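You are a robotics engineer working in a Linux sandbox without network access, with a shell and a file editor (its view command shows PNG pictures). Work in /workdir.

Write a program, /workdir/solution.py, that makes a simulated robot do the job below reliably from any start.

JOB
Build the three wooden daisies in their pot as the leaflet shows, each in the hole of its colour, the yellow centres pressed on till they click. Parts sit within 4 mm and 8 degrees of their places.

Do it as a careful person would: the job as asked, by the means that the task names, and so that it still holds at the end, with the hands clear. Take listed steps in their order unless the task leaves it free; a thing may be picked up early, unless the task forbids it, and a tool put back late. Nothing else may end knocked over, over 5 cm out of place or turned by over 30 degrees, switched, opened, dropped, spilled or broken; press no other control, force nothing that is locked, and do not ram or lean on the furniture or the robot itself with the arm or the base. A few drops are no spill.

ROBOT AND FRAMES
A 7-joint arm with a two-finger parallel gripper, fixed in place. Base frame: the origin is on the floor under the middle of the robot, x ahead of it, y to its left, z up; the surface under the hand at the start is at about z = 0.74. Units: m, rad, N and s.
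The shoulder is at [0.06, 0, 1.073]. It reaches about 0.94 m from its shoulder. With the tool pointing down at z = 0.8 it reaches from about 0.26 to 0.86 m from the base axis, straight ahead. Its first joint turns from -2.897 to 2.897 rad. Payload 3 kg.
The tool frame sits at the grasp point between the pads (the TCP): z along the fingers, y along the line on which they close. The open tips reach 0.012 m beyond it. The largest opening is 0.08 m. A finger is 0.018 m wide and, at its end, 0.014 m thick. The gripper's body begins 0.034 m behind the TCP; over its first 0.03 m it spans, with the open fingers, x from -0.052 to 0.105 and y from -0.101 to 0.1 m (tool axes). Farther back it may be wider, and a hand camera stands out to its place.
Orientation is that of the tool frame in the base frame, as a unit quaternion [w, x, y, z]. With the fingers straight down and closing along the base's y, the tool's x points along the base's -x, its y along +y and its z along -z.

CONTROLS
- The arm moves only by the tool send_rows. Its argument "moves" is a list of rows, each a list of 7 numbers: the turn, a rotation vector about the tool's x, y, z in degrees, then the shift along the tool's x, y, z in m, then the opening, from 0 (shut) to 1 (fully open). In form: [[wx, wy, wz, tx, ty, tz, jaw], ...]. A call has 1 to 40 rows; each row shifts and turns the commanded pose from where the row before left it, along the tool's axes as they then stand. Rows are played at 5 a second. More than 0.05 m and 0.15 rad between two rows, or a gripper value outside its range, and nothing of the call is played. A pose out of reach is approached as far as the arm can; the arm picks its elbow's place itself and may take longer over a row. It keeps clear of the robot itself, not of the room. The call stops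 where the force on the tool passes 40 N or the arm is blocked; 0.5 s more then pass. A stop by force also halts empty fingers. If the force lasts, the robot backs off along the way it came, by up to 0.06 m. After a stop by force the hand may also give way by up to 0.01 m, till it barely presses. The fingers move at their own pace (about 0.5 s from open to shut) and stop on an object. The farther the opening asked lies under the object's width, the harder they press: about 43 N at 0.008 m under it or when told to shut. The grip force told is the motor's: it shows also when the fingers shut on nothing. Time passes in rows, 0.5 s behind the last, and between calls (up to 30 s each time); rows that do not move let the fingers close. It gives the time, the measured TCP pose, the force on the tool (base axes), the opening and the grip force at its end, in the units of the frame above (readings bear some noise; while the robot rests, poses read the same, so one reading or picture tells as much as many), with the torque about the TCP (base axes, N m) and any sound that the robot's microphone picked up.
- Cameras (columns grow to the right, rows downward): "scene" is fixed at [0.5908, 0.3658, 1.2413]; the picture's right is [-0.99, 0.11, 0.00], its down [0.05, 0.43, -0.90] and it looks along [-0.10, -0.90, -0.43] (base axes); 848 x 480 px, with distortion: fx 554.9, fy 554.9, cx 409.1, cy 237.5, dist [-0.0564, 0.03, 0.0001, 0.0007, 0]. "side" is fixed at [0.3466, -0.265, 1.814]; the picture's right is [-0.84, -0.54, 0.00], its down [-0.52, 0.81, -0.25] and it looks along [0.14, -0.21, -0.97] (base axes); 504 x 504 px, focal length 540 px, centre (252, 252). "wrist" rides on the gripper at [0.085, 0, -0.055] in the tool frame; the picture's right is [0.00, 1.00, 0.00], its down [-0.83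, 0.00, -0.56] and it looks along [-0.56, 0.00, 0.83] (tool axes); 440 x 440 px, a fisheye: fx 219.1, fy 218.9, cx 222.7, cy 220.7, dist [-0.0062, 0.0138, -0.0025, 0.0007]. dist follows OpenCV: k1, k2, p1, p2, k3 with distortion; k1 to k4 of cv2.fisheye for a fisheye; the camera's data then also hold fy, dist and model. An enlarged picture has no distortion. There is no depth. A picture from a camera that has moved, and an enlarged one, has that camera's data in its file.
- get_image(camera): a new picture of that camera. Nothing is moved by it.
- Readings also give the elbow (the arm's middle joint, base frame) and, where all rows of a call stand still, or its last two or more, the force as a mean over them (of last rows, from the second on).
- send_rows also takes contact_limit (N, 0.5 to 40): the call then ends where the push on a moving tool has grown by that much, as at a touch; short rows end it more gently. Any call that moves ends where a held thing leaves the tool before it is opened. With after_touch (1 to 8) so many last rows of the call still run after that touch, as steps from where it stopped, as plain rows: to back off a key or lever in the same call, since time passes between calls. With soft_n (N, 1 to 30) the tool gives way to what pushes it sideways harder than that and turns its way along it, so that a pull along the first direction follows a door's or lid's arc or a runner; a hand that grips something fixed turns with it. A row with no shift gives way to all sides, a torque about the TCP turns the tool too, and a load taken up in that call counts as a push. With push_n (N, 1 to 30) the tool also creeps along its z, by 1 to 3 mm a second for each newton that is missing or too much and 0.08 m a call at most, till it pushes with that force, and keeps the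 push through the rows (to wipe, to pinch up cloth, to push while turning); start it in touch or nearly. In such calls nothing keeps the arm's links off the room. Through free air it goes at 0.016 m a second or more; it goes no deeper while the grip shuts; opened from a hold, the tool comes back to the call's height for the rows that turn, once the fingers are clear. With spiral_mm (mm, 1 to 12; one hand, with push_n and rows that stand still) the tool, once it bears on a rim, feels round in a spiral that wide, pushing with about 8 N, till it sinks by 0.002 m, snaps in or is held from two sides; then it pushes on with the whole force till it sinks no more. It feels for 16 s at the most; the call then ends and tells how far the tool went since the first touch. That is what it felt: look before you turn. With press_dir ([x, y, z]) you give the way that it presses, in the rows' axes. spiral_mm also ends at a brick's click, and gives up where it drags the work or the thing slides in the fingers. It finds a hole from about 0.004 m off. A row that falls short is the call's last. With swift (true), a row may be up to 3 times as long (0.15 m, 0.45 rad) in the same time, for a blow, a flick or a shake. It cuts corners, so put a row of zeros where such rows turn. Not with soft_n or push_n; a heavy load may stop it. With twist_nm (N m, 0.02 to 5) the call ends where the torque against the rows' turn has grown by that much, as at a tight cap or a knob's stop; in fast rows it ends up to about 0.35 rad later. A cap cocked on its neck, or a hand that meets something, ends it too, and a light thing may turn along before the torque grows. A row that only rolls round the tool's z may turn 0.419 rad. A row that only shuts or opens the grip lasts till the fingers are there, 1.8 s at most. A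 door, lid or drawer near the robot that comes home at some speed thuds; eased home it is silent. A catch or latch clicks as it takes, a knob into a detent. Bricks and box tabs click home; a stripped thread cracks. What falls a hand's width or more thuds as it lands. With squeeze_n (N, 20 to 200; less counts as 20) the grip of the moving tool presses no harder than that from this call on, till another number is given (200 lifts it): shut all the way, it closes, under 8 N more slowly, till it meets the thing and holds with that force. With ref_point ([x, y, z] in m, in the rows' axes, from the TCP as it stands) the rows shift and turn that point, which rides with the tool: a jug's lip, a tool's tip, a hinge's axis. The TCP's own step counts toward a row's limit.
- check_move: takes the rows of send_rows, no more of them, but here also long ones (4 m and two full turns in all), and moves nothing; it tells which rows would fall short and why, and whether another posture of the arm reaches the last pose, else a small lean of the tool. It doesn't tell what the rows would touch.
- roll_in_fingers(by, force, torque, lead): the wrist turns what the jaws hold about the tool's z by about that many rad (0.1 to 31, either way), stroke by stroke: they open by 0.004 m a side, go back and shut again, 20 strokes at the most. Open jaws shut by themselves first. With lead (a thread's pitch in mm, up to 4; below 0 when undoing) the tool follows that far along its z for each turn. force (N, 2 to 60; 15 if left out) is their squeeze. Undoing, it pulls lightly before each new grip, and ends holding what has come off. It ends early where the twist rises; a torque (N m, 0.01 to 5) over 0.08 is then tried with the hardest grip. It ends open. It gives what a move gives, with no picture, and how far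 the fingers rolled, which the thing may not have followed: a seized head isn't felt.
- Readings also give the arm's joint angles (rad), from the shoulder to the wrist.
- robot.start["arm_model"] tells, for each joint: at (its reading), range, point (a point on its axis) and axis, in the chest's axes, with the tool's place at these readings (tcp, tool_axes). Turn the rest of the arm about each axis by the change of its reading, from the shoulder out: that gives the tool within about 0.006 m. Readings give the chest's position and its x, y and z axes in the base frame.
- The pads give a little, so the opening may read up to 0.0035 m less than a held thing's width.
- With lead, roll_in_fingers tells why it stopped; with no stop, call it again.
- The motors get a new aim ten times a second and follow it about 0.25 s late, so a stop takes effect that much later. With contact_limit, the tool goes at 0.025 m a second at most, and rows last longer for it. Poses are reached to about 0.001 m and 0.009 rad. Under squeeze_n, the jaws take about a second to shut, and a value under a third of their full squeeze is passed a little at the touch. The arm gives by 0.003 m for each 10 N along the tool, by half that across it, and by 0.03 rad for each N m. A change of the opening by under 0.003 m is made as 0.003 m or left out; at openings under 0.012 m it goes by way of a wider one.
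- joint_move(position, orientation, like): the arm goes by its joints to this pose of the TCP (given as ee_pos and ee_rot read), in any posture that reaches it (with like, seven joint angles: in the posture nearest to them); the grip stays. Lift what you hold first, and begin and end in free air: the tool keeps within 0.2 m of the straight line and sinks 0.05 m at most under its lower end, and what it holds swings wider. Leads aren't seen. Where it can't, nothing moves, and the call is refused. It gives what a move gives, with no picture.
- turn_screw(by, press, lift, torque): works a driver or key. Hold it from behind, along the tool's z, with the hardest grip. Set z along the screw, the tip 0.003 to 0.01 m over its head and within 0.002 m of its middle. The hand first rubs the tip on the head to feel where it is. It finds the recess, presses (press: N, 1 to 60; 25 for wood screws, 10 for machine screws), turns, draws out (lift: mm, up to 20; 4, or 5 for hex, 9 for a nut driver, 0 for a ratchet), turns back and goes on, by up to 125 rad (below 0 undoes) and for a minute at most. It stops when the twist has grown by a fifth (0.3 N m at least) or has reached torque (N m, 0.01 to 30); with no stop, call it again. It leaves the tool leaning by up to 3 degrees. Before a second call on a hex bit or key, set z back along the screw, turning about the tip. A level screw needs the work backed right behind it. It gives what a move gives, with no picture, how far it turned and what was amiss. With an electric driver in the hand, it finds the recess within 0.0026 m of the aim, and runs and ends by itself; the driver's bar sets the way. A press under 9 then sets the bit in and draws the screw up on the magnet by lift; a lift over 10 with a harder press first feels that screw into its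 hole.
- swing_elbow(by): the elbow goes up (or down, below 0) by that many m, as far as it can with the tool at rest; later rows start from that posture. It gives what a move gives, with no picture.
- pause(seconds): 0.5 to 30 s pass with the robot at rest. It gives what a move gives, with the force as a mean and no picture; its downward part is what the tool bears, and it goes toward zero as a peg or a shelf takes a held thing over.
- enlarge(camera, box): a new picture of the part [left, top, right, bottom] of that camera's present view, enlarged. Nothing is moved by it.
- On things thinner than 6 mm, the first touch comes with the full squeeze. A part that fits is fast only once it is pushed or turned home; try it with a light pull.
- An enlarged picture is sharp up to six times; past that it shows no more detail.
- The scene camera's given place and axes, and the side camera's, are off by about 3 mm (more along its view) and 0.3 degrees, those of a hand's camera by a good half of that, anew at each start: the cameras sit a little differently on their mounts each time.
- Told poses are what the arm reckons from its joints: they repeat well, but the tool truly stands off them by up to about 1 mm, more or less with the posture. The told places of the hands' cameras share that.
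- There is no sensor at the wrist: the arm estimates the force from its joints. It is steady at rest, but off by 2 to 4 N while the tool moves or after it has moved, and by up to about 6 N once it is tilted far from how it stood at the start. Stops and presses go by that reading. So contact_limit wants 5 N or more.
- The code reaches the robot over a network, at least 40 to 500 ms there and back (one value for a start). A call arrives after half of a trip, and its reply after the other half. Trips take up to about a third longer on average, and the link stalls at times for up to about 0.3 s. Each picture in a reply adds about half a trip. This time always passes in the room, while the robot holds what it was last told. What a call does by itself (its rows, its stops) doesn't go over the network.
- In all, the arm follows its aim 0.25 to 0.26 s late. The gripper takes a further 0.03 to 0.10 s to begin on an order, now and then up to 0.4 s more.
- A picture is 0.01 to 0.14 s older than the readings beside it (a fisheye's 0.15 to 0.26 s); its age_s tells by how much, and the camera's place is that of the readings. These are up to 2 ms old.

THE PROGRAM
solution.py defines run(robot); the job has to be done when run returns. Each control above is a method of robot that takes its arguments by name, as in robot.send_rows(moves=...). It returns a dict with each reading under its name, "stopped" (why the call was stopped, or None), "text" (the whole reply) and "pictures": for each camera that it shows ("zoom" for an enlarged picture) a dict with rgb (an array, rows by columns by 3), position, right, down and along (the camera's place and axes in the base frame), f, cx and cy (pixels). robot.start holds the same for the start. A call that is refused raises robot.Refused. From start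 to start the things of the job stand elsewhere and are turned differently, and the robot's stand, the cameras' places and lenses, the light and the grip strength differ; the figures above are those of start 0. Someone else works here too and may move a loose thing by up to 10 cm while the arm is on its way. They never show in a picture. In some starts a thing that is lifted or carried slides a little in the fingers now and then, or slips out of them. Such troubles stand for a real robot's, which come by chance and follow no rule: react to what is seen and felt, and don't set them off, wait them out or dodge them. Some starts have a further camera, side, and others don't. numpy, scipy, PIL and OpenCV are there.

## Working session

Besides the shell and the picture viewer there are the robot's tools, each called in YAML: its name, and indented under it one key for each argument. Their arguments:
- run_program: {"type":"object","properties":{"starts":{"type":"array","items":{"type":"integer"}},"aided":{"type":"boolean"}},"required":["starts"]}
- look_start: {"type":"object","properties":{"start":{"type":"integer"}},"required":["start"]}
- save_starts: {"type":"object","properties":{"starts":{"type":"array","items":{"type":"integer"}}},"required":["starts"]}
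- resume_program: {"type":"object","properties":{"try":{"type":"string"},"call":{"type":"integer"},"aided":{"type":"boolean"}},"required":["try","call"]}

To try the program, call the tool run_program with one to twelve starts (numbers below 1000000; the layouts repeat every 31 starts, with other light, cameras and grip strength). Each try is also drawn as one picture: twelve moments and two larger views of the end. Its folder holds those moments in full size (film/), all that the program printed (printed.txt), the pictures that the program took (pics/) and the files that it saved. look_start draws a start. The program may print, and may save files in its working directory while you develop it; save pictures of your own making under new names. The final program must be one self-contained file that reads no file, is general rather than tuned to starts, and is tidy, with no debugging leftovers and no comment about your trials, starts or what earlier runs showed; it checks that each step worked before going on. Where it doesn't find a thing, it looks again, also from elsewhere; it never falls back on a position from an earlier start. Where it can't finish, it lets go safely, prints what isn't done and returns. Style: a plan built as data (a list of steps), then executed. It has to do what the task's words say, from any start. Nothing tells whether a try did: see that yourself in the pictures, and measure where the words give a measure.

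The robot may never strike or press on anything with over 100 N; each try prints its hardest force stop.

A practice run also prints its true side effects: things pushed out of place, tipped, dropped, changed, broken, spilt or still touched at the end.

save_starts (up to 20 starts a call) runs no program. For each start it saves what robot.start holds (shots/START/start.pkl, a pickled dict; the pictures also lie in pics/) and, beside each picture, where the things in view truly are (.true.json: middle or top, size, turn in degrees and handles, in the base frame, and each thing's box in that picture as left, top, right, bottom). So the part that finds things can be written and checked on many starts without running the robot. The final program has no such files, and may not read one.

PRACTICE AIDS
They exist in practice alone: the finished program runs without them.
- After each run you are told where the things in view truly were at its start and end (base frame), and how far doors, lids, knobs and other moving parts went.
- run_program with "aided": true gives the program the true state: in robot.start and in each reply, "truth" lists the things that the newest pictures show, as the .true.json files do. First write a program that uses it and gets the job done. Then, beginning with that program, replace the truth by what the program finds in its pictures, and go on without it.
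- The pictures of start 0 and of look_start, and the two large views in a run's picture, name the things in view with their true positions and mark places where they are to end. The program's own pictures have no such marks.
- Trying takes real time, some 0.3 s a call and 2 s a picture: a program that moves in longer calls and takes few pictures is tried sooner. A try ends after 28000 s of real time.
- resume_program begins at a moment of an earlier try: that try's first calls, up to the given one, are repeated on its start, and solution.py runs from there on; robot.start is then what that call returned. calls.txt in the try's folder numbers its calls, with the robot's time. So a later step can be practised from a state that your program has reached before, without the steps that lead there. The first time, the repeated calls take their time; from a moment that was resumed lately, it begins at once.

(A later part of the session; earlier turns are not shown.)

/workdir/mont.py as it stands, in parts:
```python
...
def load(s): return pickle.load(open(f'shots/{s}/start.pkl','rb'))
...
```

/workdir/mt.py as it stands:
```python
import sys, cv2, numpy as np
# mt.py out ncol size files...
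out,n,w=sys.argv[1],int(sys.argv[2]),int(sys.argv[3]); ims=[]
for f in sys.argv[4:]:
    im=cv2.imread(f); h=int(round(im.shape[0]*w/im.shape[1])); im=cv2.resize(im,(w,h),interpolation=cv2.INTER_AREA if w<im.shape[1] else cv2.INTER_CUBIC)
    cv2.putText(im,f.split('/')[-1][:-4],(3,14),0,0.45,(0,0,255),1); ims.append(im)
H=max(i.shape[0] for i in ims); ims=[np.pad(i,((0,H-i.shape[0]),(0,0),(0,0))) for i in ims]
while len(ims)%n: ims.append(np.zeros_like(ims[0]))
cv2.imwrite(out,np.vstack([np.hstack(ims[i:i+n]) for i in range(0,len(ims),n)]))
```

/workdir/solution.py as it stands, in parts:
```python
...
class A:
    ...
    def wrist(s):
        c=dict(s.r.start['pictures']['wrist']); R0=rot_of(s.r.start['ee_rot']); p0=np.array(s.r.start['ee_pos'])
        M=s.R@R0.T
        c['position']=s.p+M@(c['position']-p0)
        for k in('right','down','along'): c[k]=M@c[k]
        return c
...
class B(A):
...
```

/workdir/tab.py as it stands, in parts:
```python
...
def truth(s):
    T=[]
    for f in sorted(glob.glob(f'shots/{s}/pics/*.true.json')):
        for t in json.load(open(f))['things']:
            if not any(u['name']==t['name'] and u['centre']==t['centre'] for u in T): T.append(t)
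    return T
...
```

View /tmp/m_wrist0.png

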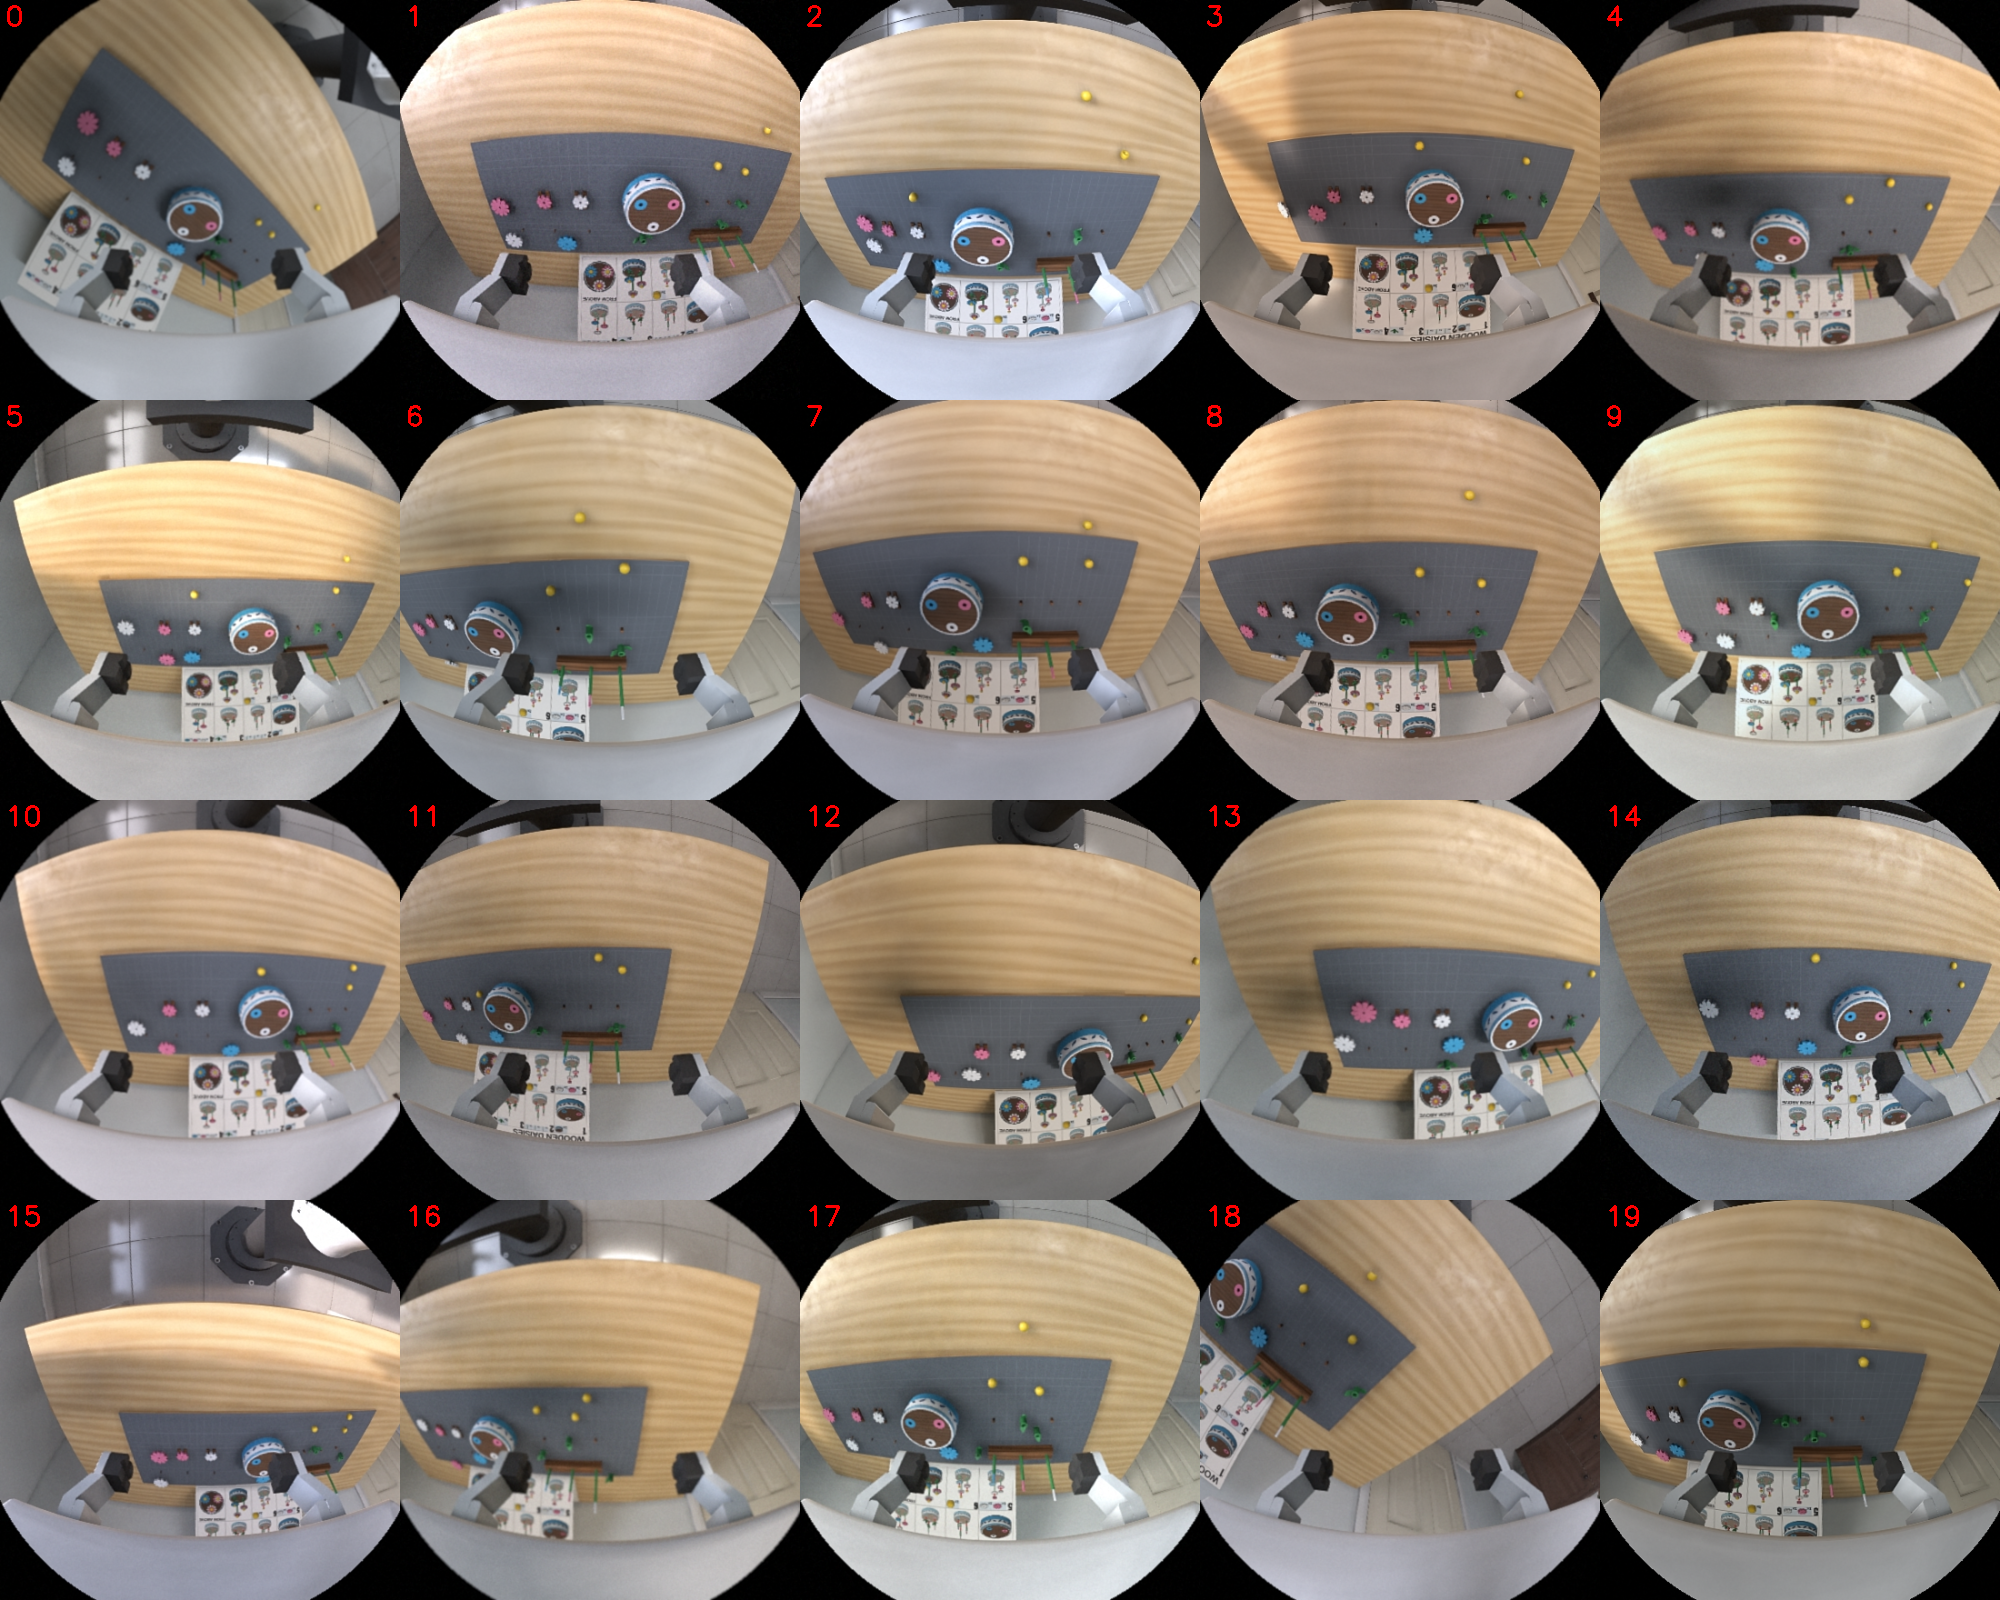

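```bash
cd /workdir
cat > dev/p1_geom.py <<'E'
"""Build the three wooden daisies in their pot, in the leaflet's order.

Every part is found by laying its drawing over the hand camera's pictures.
Grasps and paths are chosen against a model of the hand, the forearm and the
things on the table.  The job itself is the list PLAN near the end.
"""
import itertools
from dataclasses import dataclass, field

import cv2
import numpy as np
from scipy.spatial import ConvexHull
from scipy.spatial.transform import Rotation

MM = 0.001
DEG = np.pi / 180
UP = np.array([0.0, 0.0, 1.0])
TABLE_Z = 0.74


# ---------------------------------------------------------------- geometry

def pose(place=(0, 0, 0), axes=None):
    T = np.eye(4)
    T[:3, 3] = place
    if axes is not None:
        T[:3, :3] = axes
    return T


def turn(vector):
    return cv2.Rodrigues(np.asarray(vector, float))[0]


def turn_between(A, B):
    """Rotation vector, in A's axes, from the axes of pose A to those of B."""
    return Rotation.from_matrix(A[:3, :3].T @ B[:3, :3]).as_rotvec()


def upright(place, spin=0.0):
    return pose(place, turn(spin * UP))


def apply(T, points):
    return np.asarray(points) @ T[:3, :3].T + T[:3, 3]


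def inverse(T):
    return pose(-T[:3, :3].T @ T[:3, 3], T[:3, :3].T)


def shifted(T, by):
    return pose(T[:3, 3] + by, T[:3, :3])


def unit(v):
    return v / np.maximum(np.linalg.norm(v, axis=-1, keepdims=True), 1e-12)


def wrap(angle, period=2 * np.pi):
    return (angle + period / 2) % period - period / 2


def spin_of(T):
    return np.arctan2(T[1, 0] - T[0, 1], T[0, 0] + T[1, 1])


def lean_of(T):
    return np.arccos(np.clip(T[2, 2], -1, 1))


def level(angle):
    return np.array([np.cos(angle), np.sin(angle), 0.0])


def circle(radius, z, count):
    return np.array([radius * level(a) + z * UP for a in np.arange(count) * 2 * np.pi / count])


class Convex:
    """A convex solid, from its corners in mm."""

    def __init__(self, corners, colour=None):
        self.hull = ConvexHull(np.asarray(corners, float) * MM)
        self.corners = self.hull.points[self.hull.vertices]
        first = np.unique(self.hull.equations.round(5) + 0.0, axis=0, return_index=True)[1]
        self.planes = self.hull.equations[first]
        self.low, self.high = self.corners.min(0), self.corners.max(0)
        self.colour = colour

    def heights(self, points):
        return points @ self.planes[:, :3].T + self.planes[:, 3]

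    def distance(self, points):
        """Signed distance, a little too small off the corners."""
        return self.heights(points).max(-1)

    def hides(self, eye, points, slack):
        """Which sight lines from the eye to the points pass deeper than slack through it."""
        a, b = self.heights(eye) + slack, self.heights(points) + slack
        cross = a / np.where(np.abs(a - b) < 1e-12, 1e-12, a - b)
        enter = np.where(a > 0, np.where(b > 0, 2.0, cross), 0.0).max(1)
        leave = np.where((a <= 0) & (b > 0), cross, 1.0).min(1)
        return enter < leave

    def edges(self, spacing):
        """Rows of point, tangent and the normals of the two faces, along all edges."""
        rows, normals = [], self.hull.equations[:, :3]
        for i, neighbours in enumerate(self.hull.neighbors):
            for k, j in enumerate(neighbours):
                if j > i and normals[i] @ normals[j] < 0.99999:
                    a, b = self.hull.points[np.delete(self.hull.simplices[i], k)]
                    count = max(1, round(np.linalg.norm(b - a) / spacing))
                    rows += [(a + (b - a) * (n + 0.5) / count, unit(b - a), normals[i], normals[j])
                             for n in range(count)]
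        return np.array(rows)

    def skin(self, spacing):
        """Points all over the surface."""
        points = [self.corners]
        for a, b, c in self.hull.points[self.hull.simplices]:
            count = int(max(np.linalg.norm([b - a, c - a, c - b], axis=1)) / spacing * 2) + 1
            u, v = (m.ravel() / count for m in np.mgrid[:count + 1, :count + 1])
            points.append((a + np.outer(u, b - a) + np.outer(v, c - a))[u + v <= 1])
        points = np.vstack(points)
        first = np.unique((points / spacing).round(), axis=0, return_index=True)[1]
        return points[np.union1d(first, np.arange(len(self.corners)))]


def block(xs, ys, zs, colour=None):
    return Convex(list(itertools.product(xs, ys, zs)), colour)


def turned(profile, colour=None, at=(0, 0), sides=32):
    """A solid of revolution from (radius, z) pairs."""
    return Convex(np.vstack([circle(r, z, sides) for r, z in profile]) + [*at, 0], colour)


def rod(radius, z0, z1, at=(0, 0)):
    """A coarse prism round a cylinder."""
    return turned([(radius * 1.035, z0), (radius * 1.035, z1)], at=at, sides=12)


def rim(radius, z, colour, at=(0, 0), facing=1, hole=False):
    """The edge of a disc or of a hole on a level face, in the rows of Convex.edges."""
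    out = circle(1.0, 0.0, int(np.clip(8 * radius, 28, 120)))
    points = (out * radius + [*at, z]) * MM
    return np.stack([points, np.cross(UP, out), np.tile(facing * UP, (len(out), 1)),
                     -out if hole else out], 1), colour


class Shape:
    """What a thing looks like (pieces, rims) and the room that it takes (bulk)."""

    def __init__(self, pieces, rims=(), bulk=None, spacing=1.2 * MM):
        self.pieces, self.bulk = pieces, bulk or pieces
        groups = []
        for piece in pieces:
            rows = piece.edges(spacing)
            for other in pieces:
                if other is not piece:
                    rows = rows[other.distance(rows[:, 0]) > 0.02 * MM]
            groups.append((rows, piece.colour))
        solid = sum(len(rows) for rows, _ in groups)
        groups += rims
        self.edges = np.concatenate([rows for rows, _ in groups])
        self.colours = np.array([colour or 'any' for rows, colour in groups for _ in rows])
        self.is_rim = np.arange(len(self.edges)) >= solid
        self.corners = np.vstack([piece.corners for piece in pieces] or [self.edges[:, 0]])
        self.middle = (self.corners.min(0) + self.corners.max(0)) / 2
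        self.radius = np.linalg.norm(self.corners - self.middle, axis=1).max()


# ---------------------------------------------------------------- the kit, in mm

class Kind(Shape):
    """A loose part.  Its frame has z along its axis and the origin under its foot.

    order: how many times it repeats round the axis (0: round);  grip_z, grip_spin and
    width: where the pads take it, the direction across them, and the gap between them.
    """

    def __init__(self, name, family, colour, order, grip_z, grip_spin, width, pieces, rims, bulk):
        super().__init__(pieces, rims, bulk)
        self.name, self.family, self.colour, self.order = name, family, colour, order
        self.grip_z, self.grip_spin, self.width = grip_z * MM, grip_spin * DEG, width * MM
        self.height = self.corners[:, 2].max()
        self.skin = np.vstack([piece.skin(4 * MM) for piece in bulk])


def stem(colour, length, tip):
    neck = length - tip
    pieces = [turned([(3.2, 0), (4, 0.8), (4, neck)], 'green'),
              turned([(2.5, neck), (2.5, length - 0.8), (1.7, length)], colour)]
    kind = Kind(f'{colour} stem', 'stem', 'green', 0, length - 34.5, 0, 8, pieces, [],
                [rod(4, 0, neck), rod(2.5, neck, length)])
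    kind.neck = neck * MM
    return kind


def petals(count, half_outline, z0, z1, colour):
    flat = [(x, side * y) for x, y in half_outline for side in (1, -1)]
    corners = np.array([(x, y, z) for x, y in flat for z in (z0, z1)])
    return [Convex(corners @ turn(UP * 2 * np.pi * k / count).T, colour) for k in range(count)]


def large_bloom(colour):
    pieces = petals(10, [(0, 1.4), (20.8, 5.85), (25.3, 4.2), (27, 0)], 6, 14, colour)
    pieces.append(turned([(8, 0), (8, 6)], colour))
    rims = [rim(3, 14, colour, hole=True), rim(3, 0, colour, facing=-1, hole=True)]
    return Kind(f'large {colour} bloom', 'large', colour, 10, 10, 0, 51.4, pieces, rims,
                [rod(26.5, 6, 14), rod(8, 0, 6)])


def small_bloom(colour):
    pieces = petals(8, [(0, 0.8), (13.6, 4.75), (16.8, 3.4), (18, 0)], 0, 8, colour)
    rims = [rim(3, 8, colour, hole=True), rim(3, 0, colour, facing=-1, hole=True)]
    return Kind(f'small {colour} bloom', 'small', colour, 8, 4, 22.5, 33.6, pieces, rims,
                [rod(17.5, 0, 8)])


def sleeve(root=(7.0, 8.0), tip=(28.0, 22.0), half_width=6.5, twist=25.0, thickness=1.5):
    along = np.array([tip[0] - root[0], 0, tip[1] - root[1]])
    across = turn(unit(along) * twist * DEG) @ [0, 1, 0]
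    face = np.cross(unit(along), across)
    leaf = np.array([[root[0], 0, root[1]] + t * along + side * half_width * 4 * t * (1 - t) * across
                     + skin * thickness * face
                     for t in np.linspace(0, 1, 9) for side in (1, -1) for skin in (0.5, -0.5)])
    leaves = [Convex(leaf, 'green'), Convex(leaf * [-1, -1, 1], 'green')]
    tube = turned([(7.4, 0), (8, 0.6), (8, 25.4), (7.4, 26)], 'green')
    rims = [rim(4.5, 25.3, 'green', hole=True), rim(4.5, 0.7, 'green', facing=-1, hole=True)]
    return Kind('leaf sleeve', 'sleeve', 'green', 2, 15, 0, 16, [tube] + leaves, rims,
                [rod(8, 0, 26)] + leaves)


def centre():
    dome = turned([(8.4, 0), (9, 0.8), (9, 8.4), (7.4, 12.2), (4, 14.4), (0.1, 15)], 'yellow')
    return Kind('yellow centre', 'centre', 'yellow', 0, 5, 0, 18, [dome],
                [rim(3, 0, 'yellow', facing=-1, hole=True)],
                [turned([(9.3, 0), (9.3, 10), (4, 15)], sides=12)])


KINDS = {kind.name: kind for kind in (
    stem('blue', 102, 23), stem('pink', 130, 31), stem('white', 160, 31), sleeve(),
    large_bloom('blue'), large_bloom('pink'), large_bloom('white'),
    small_bloom('white'), small_bloom('pink'), centre())}

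# The pot's frame lies in the middle of its top, with the white hole toward y.
HOLES = {colour: 40 * level(angle * DEG)[:2]
         for colour, angle in (('white', 90), ('pink', 210), ('blue', 330))}
HOLE_DEPTH = 24 * MM
POT_HEIGHT = 56 * MM
POT = Shape([], [rim(12.5, 0.3, colour, at) for colour, at in HOLES.items()]
            + [rim(4.5, 0.3, colour, at, hole=True) for colour, at in HOLES.items()]
            + [rim(59, 0, 'white', hole=True)],
            [turned([(66.5, -56), (66.5, -3), (63.5, 0)], sides=24)])

# The board's frame lies in the middle of its top, with the rack toward -x and y.
BOARD_THICKNESS = 9 * MM
POT_ON_BOARD = pose((0, -20 * MM, POT_HEIGHT))
RACK_SEATS = [np.array([x, 100, 4]) * MM for x in (-290, -220, -150)]
PLATE = block((-410, 410), (-170, 170), (-9, 0))
RACK = block((-308, -132), (85, 115), (0, 24))
BOARD = Shape([PLATE, RACK], spacing=10 * MM, bulk=(
    [RACK] + [rod(3.5, 0, 12, (x, -10)) for x in (-290, -220, -150)]
    + [rod(2, 0, 12, (x, 85)) for x in (145, 235, 325)]
    + [block((x - 13.5, x + 13.5), (-38, 8), (0, 5.5)) for x in (160, 245)]))

# The leaflet's frame lies on the table, under the middle of its lower edge.
LEAFLET_TOP = np.array([0, 148, 257])
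SHEET = Convex([[x, y, 0] + k * LEAFLET_TOP for x in (-210, 210) for y in (0, 3) for k in (0, 1)],
               'white')
LEAFLET = Shape([SHEET], spacing=8 * MM,
                bulk=[SHEET, block((-210, 210), (0, 150), (0, 3))])
WALL = Convex(list(itertools.product((-900, 900), (175, 400), (0, 900))))


# ---------------------------------------------------------------- the hand, in mm

TIP_Z = 12.2 * MM
PAD_Z = 3.4 * MM
FULL_OPENING = 0.08
CAMERA_CORNERS = [(95, -48.5), (75, -62), (86, -79), (106, -65.5)]
PALM = [block((-21, 21), (-104, 104), (-100, -35)),
        block((-30, 30), (-90, 108), (-135, -100)),
        rod(45, -250, -100),
        block((-52, -30), (-18, 18), (-80, -42)),
        Convex([(x, y, z) for x, z in CAMERA_CORNERS for y in (-13, 13)]),
        Convex([(x, y, z + dz) for x, z in ((82, -70), (22, -94)) for y in (-6, 6) for dz in (-6, 6)])]
FINGERS = {side: [block((-8.9, 8.9), (0, side * 15), (-5.6, 12.2)),
                  Convex([(sx * x, side * y, z) for sx in (-1, 1) for x, y, z in (
                      (9, 8.5, -5.6), (9, 19, -5.6), (10.5, 26.5, -24), (10.5, 26.5, -37),
                      (10.5, 12, -37))])] for side in (1, -1)}


def finger_marks(side):
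    """The edges of a fingertip's face toward the camera, from the pad's face outward."""
    rows = []
    for a, b, out in (((0.0, 12.2), (14.0, 12.2), (0, 0, 1)), ((14.4, 11.0), (15.5, -4.0), (0, 1, 0)),
                      ((9.2, 12.0), (10.5, -5.0), (0, 1, 0)), ((0.5, -5.5), (8.5, -5.5), (0, 0, -1))):
        a, b = (np.array([8.75, side * y, z]) * MM for y, z in (a, b))
        rows += [(a + t * (b - a), unit(b - a), (1, 0, 0), np.multiply(out, (1, side, 1)))
                 for t in np.linspace(0.1, 0.9, 16)]
    rows = np.array(rows, float)
    rows[:, 0, 1] += side * FULL_OPENING / 2
    return rows, None


OPEN_FINGERTIPS = Shape([], [finger_marks(1), finger_marks(-1)])


def hand_solids(tool, opening):
    """The parts of the hand that can hide something, each with its pose."""
    return [(PALM[0], tool)] + [(piece, tool @ pose((0, side * opening / 2, 0)))
                                for side, pieces in FINGERS.items() for piece in pieces]
E
cat > dev/p2_vision.py <<'E'


# ---------------------------------------------------------------- pictures

# colour: middle hue, hue tolerance (degrees), least saturation
HUES = {'green': (138, 42, 0.22), 'blue': (200, 19, 0.36), 'pink': (333, 27, 0.20),
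        'yellow': (52, 13, 0.48), 'brown': (20, 18, 0.20)}


def ramp(value, middle, width):
    return np.clip((value - middle) / width + 0.5, 0, 1)


def camera_pose(picture):
    axes = np.array([picture['right'], picture['down'], picture['along']], float).T
    return pose(picture['position'], Rotation.from_matrix(axes).as_matrix())


class View:
    """A picture, its camera, and the hand as it stood then."""

    def __init__(self, picture, camera=None, tool=None, opening=0.0, balance=(1, 1, 1)):
        self.lens = picture
        self.rgb = np.asarray(picture['rgb'], np.float32) * np.float32(balance)
        self.camera = camera_pose(picture) if camera is None else camera
        self.eye, self.tool = self.camera[:3, 3], tool
        self.hand = [] if tool is None else hand_solids(tool, opening)
        self.cache = {}

    def project(self, points):
        """Pixels (column, row) of points in the base frame."""
        q = (np.asarray(points) - self.eye) @ self.camera[:3, :3]
        k = self.lens.get('dist', (0, 0, 0, 0))
        if self.lens.get('model') == 'fisheye':
            off = np.hypot(q[..., 0], q[..., 1]) + 1e-12
            a = np.arctan2(off, q[..., 2])
            scale = a * (1 + k[0] * a ** 2 + k[1] * a ** 4 + k[2] * a ** 6 + k[3] * a ** 8) / off
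        else:
            depth = np.maximum(q[..., 2], 1e-4)
            r2 = np.minimum((q[..., 0] ** 2 + q[..., 1] ** 2) / depth ** 2, 2.0)
            scale = (1 + k[0] * r2 + k[1] * r2 ** 2) / depth
        focal = [self.lens['f'], self.lens.get('fy', self.lens['f'])]
        return q[..., :2] * scale[..., None] * focal + [self.lens['cx'], self.lens['cy']]

    def inside(self, pixels, border=3):
        size = np.array(self.rgb.shape[1::-1])
        within = ((pixels > border) & (pixels < size - 1 - border)).all(-1)
        if self.lens.get('model') == 'fisheye':
            within &= np.linalg.norm(pixels - size / 2, axis=-1) < 0.52 * size[0]
        return within

    def hidden(self, points, solids, slack=0.15 * MM):
        return hidden(self.eye, points, self.hand + list(solids), slack)

    def likeness(self, colour):
        """How well each pixel fits a colour, from 0 to 1."""
        if colour not in self.cache:
            soft = cv2.GaussianBlur(self.rgb, (0, 0), 0.8) / 255
            hue, saturation, value = cv2.split(cv2.cvtColor(soft, cv2.COLOR_RGB2HSV))
            if colour == 'any':
                fits = np.ones_like(value)
            elif colour == 'white':
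                fits = (1 - ramp(saturation, 0.25, 0.1)) * ramp(value, 0.25, 0.2)
            else:
                middle, tolerance, least = HUES[colour]
                fits = (ramp(tolerance, np.abs(wrap(hue - middle, 360)), 0.4 * tolerance)
                        * ramp(saturation, least, 0.12) * ramp(value, 0.04, 0.04))
            self.cache[colour] = fits.astype(np.float32)
        return self.cache[colour]

    def slopes(self, blur):
        """The gradient of log brightness per channel, scaled to the height of a step."""
        if blur not in self.cache:
            soft = cv2.GaussianBlur(np.log(self.rgb + 20), (0, 0), blur)
            gain = 2.5 * np.hypot(blur, 0.9) / 8 / np.sqrt(3)
            self.cache[blur] = [cv2.Sobel(soft, cv2.CV_32F, *d, scale=gain) for d in ((1, 0), (0, 1))]
        return self.cache[blur]


def sample(image, pixels):
    pixels = pixels.astype(np.float32)
    return cv2.remap(image, pixels[..., 0], pixels[..., 1], cv2.INTER_LINEAR,
                     borderMode=cv2.BORDER_REPLICATE)


def hidden(eye, points, solids, slack=0.15 * MM):
    """Which points cannot be seen from the eye for the (Convex, pose) pairs."""
    covered = np.zeros(len(points), bool)
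    for piece, T in solids:
        back = inverse(T)
        start, ends = apply(back, eye), apply(back, points)
        middle, sight = (piece.low + piece.high) / 2 - start, ends - start
        along = np.clip(sight @ middle / (sight * sight).sum(1), 0, 1)
        near = ~covered & (np.linalg.norm(sight * along[:, None] - middle, axis=1)
                           < np.linalg.norm(piece.high - piece.low) / 2 - min(slack, 0))
        if near.any():
            covered[near] = piece.hides(start, ends[near], slack)
    return covered


# ---------------------------------------------------------------- laying a shape over pictures

def outline(shape, T, view, screens, most):
    """Indices of the shape's edge points that show in a view, and which border the background."""
    point, _, first, second = shape.edges.transpose(1, 0, 2)
    sight = apply(inverse(T), view.eye) - point
    front1, front2 = (first * sight).sum(1) > 0, (second * sight).sum(1) > 0
    contour = (front1 != front2) & ~shape.is_rim
    crease = front1 & front2 & ((first * second).sum(1) < 0.5)
    chosen = np.flatnonzero(np.where(shape.is_rim, front1, contour | crease))
    chosen = chosen[view.inside(view.project(apply(T, point[chosen])))]
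    if len(chosen) > 2 * most:
        chosen = chosen[np.linspace(0, len(chosen) - 1, 2 * most).astype(int)]
    world, own = apply(T, point[chosen]), [(piece, T) for piece in shape.pieces]
    covered = view.hidden(world, screens) | (~shape.is_rim[chosen] & hidden(view.eye, world, own))
    chosen = chosen[~covered]
    if len(chosen) > most:
        chosen = chosen[np.linspace(0, len(chosen) - 1, most).astype(int)]
    beside = apply(T, point[chosen] + 1.0 * MM * unit(first[chosen] + second[chosen]))
    beyond = view.eye + 3 * (beside - view.eye)
    return chosen, contour[chosen] & ~hidden(view.eye, beyond, own, 0.0)


def match_edges(shape, T, view, chosen, outer, reach):
    """Look across each edge point for the picture's edge.

    Gives the points, the directions in which they were sought (base frame), how far off
    the edge is there (m), the size of a pixel there (m) and how convincing the edge is.
    """
    point, tangent, first, second = shape.edges[chosen].transpose(1, 0, 2)
    point, tangent = apply(T, point), tangent @ T[:3, :3].T
    across = unit(np.cross(tangent, point - view.eye))
    sight = unit(point - view.eye)
    outward = np.where(shape.is_rim[chosen, None], second, unit(first) + unit(second)) @ T[:3, :3].T
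    across *= np.where((across * (outward - sight * (outward * sight).sum(1, keepdims=True))).sum(1)
                       < 0, -1, 1)[:, None]
    pixel = view.project(point)
    ahead = unit(view.project(point + 1e-4 * tangent) - pixel)
    normal = ahead[:, ::-1] * [1, -1]
    gain = ((view.project(point + 1e-4 * across) - pixel) * normal).sum(1) / 1e-4
    normal *= np.sign(gain)[:, None]
    grain = 1 / np.maximum(np.abs(gain), 1.0)
    span = max(reach / np.median(grain), 3.0)
    stride = 1 if span < 14 else 2 if span < 36 else 3
    steps = np.arange(-int(span / stride) - 1, int(span / stride) + 2) * stride
    lines = pixel[:, None] + steps[:, None] * normal[:, None]
    gx, gy = (sample(g, lines) for g in view.slopes(0.9 * stride))
    nx, ny = normal[:, 0, None, None], normal[:, 1, None, None]
    height = np.linalg.norm(gx * nx + gy * ny, axis=2)
    strength = np.maximum(height - np.linalg.norm(gx * ny - gy * nx, axis=2), 0)
    merit = strength ** 2 / (strength ** 2 + 0.09 ** 2) * (0.75 + 0.25 * np.minimum(strength, 1))
    merit *= view.inside(lines, 1)
    for colour in set(shape.colours[chosen]) - {'any'}:
        rows = shape.colours[chosen] == colour
        aside = (1.5 + stride) * normal[rows, None]
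        within, without = (sample(view.likeness(colour), lines[rows] + s * aside) for s in (-1, 1))
        merit[rows] *= 0.08 + 0.92 * within
        if colour != 'white':
            merit[rows] *= 1 - 0.7 * without * outer[rows, None]
    left, middle, right = height[:, :-2], height[:, 1:-1], height[:, 2:]
    merit = merit[:, 1:-1] * ((middle >= left) & (middle > right))
    best = (merit * np.exp(-(steps[1:-1] / span) ** 2 * 1.5)).argmax(1)
    at = np.arange(len(best)), best
    between = 0.5 * (left[at] - right[at]) / np.minimum(left[at] - 2 * middle[at] + right[at], -1e-6)
    offset = (steps[1:-1][best] + stride * np.clip(between, -0.5, 0.5)) * grain
    return point, across, offset, grain, merit[at]


def fit(shape, guess, views, leeway, reach=4 * MM, screens=(), held=False, pivot=None, most=260):
    """The pose near the guess at which the shape's edges lie on those of the views.

    leeway: the doubt in the guess, as three shifts (mm) and three turns (degrees) about the
    pivot.  With held, poses and leeway are in the tool's frame, else in the base frame.
    Gives the pose and the share of the edges that were found.
    """
    pivot = shape.middle if pivot is None else pivot
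    prior = np.diag(1 / (np.array(leeway, float) * ([MM] * 3 + [DEG] * 3) + 1e-7) ** 2)
    reaches = [max(reach * 0.62 ** (k // 2), 0.4 * MM) for k in range(14)]
    reaches = reaches[:reaches.index(reaches[-1]) + 2]
    T, moved = guess, np.zeros(6)
    frames = [view.tool if held else np.eye(4) for view in views]
    for count, reach in enumerate(reaches):
        if count in (0, 2, 5, 8):
            shown = [outline(shape, F @ T, view, screens, most) for view, F in zip(views, frames)]
        found = []
        for view, F, (chosen, outer) in zip(views, frames, shown):
            if len(chosen) > 5:
                point, across, offset, grain, merit = match_edges(shape, F @ T, view, chosen, outer, reach)
                lever, across = apply(inverse(F), point) - apply(T, pivot), across @ F[:3, :3]
                found.append((np.hstack([across, np.cross(lever, across)]), offset, grain, merit,
                              np.full(len(merit), min(1, 30 / len(merit)))))
        if not found:
            return guess, 0.0
        rows, offset, grain, merit, share = (np.concatenate(column) for column in zip(*found))
        noise = np.maximum(0.7 * grain, 0.2 * reach)
        step = np.zeros(6)
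        for _ in range(4):
            weight = share * merit / noise ** 2 / (1 + ((offset - rows @ step) / (1.5 * noise)) ** 2)
            step = np.linalg.solve((rows.T * weight) @ rows + prior,
                                   (rows.T * weight) @ offset - prior @ moved)
        moved += step
        axes = turn(step[3:]) @ T[:3, :3]
        T = pose(apply(T, pivot) + step[:3] - axes @ pivot, axes)
    miss = (offset - rows @ step) / np.maximum(1.8 * grain, 0.35 * MM)
    return T, float(np.mean(merit * np.exp(-miss ** 2)))
E
cat > dev/vis.py <<'E'
import pickle,sys,time,os
np.set_printoptions(precision=4,suppress=True,linewidth=170)
def overlay(shape,T,view,screens=(),held=False,scale=1,im=None):
    if im is None: im=cv2.resize(np.clip(view.rgb,0,255).astype(np.uint8)[:,:,::-1],None,fx=scale,fy=scale,interpolation=cv2.INTER_CUBIC)
    W=view.tool@T if held else T
    ch,outer=outline(shape,W,view,screens,300)
    for (u,v),o in zip(view.project(apply(W,shape.edges[ch,0])),outer):
        cv2.circle(im,(int(((u+.5)*scale-.5)*16),int(((v+.5)*scale-.5)*16)),12*scale,(0,0,255) if o else (0,255,255),-1,cv2.LINE_AA,4)
    return im
def tile(ims,n,w=None):
    if w: ims=[cv2.resize(i,(w,int(i.shape[0]*w/i.shape[1])),interpolation=cv2.INTER_AREA) for i in ims]
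    H=max(i.shape[0] for i in ims);W=max(i.shape[1] for i in ims); ims=[np.pad(i,((0,H-i.shape[0]),(0,W-i.shape[1]),(0,0))) for i in ims]
    while len(ims)%n: ims.append(np.zeros_like(ims[0]))
    return np.vstack([np.hstack(ims[i:i+n]) for i in range(0,len(ims),n)])
def ps(T): return f"{np.round(T[:3,3]*1000,2)} lean {lean_of(T)/DEG:.1f} spin {spin_of(T)/DEG:.1f}"
E
cat > /tmp/t1.py <<'E'
for f in ('p1_geom','p2_vision','vis'): exec(open(f'/workdir/dev/{f}.py').read())
v=pickle.load(open('runs/006_start1/views.pkl','rb')); ims=[]
lying=pose((.488-.0075,.351,.749),turn([0,np.pi/2,0]))
for shape,T,names in ((POT,upright((.68,.07,.805),-90*DEG),['pot','holew','holep']),(KINDS['leaf sleeve'],upright((.691,.325,.749),-105*DEG),['sleeve','sleeve_s']),
   (KINDS['large pink bloom'],upright((.7,-.297,.749),173*DEG),['large','large_s']),(KINDS['small white bloom'],upright((.685,-.09,.755),0),['small','small_s']),(KINDS['yellow centre'],lying,['lying_a','lying_b','lying_c'])):
    for n in names:
        V=View(v[n]); t=time.time(); T1,s=fit(shape,T,[V],(5,5,5,3,3,5)); print(n,ps(T1),round(s,2),round(time.time()-t,2)); ims.append(overlay(shape,T1,V))
cv2.imwrite('/tmp/a.png',tile(ims,4))
E
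python3 /tmp/t1.py
```

```text
pot [680.83  70.99 805.95] lean 0.6 spin -89.8 0.85 0.04
holew [680.86  71.57 806.9 ] lean 0.7 spin -90.2 0.94 0.03
holep [682.57  72.58 806.46] lean 0.4 spin -87.2 0.88 0.03
sleeve [690.77 323.2  749.87] lean 1.7 spin -104.3 0.53 0.03
sleeve_s [692.33 324.46 751.16] lean 0.2 spin -107.4 0.39 0.03
large [ 699.13 -298.83  750.01] lean 0.4 spin 172.8 0.83 0.03
large_s [ 700.87 -297.65  750.63] lean 0.1 spin 172.9 0.78 0.04
small [684.03 -91.4  756.22] lean 0.9 spin 0.1 0.89 0.03
small_s [685.74 -90.58 757.08] lean 0.2 spin 0.3 0.74 0.03
lying_a [480.58 350.49 751.01] lean 92.3 spin -2.3 0.49 0.03
lying_b [481.55 352.04 750.21] lean 90.3 spin -1.3 0.41 0.02
lying_c [479.96 350.01 750.08] lean 90.5 spin -1.5 0.31 0.03
```

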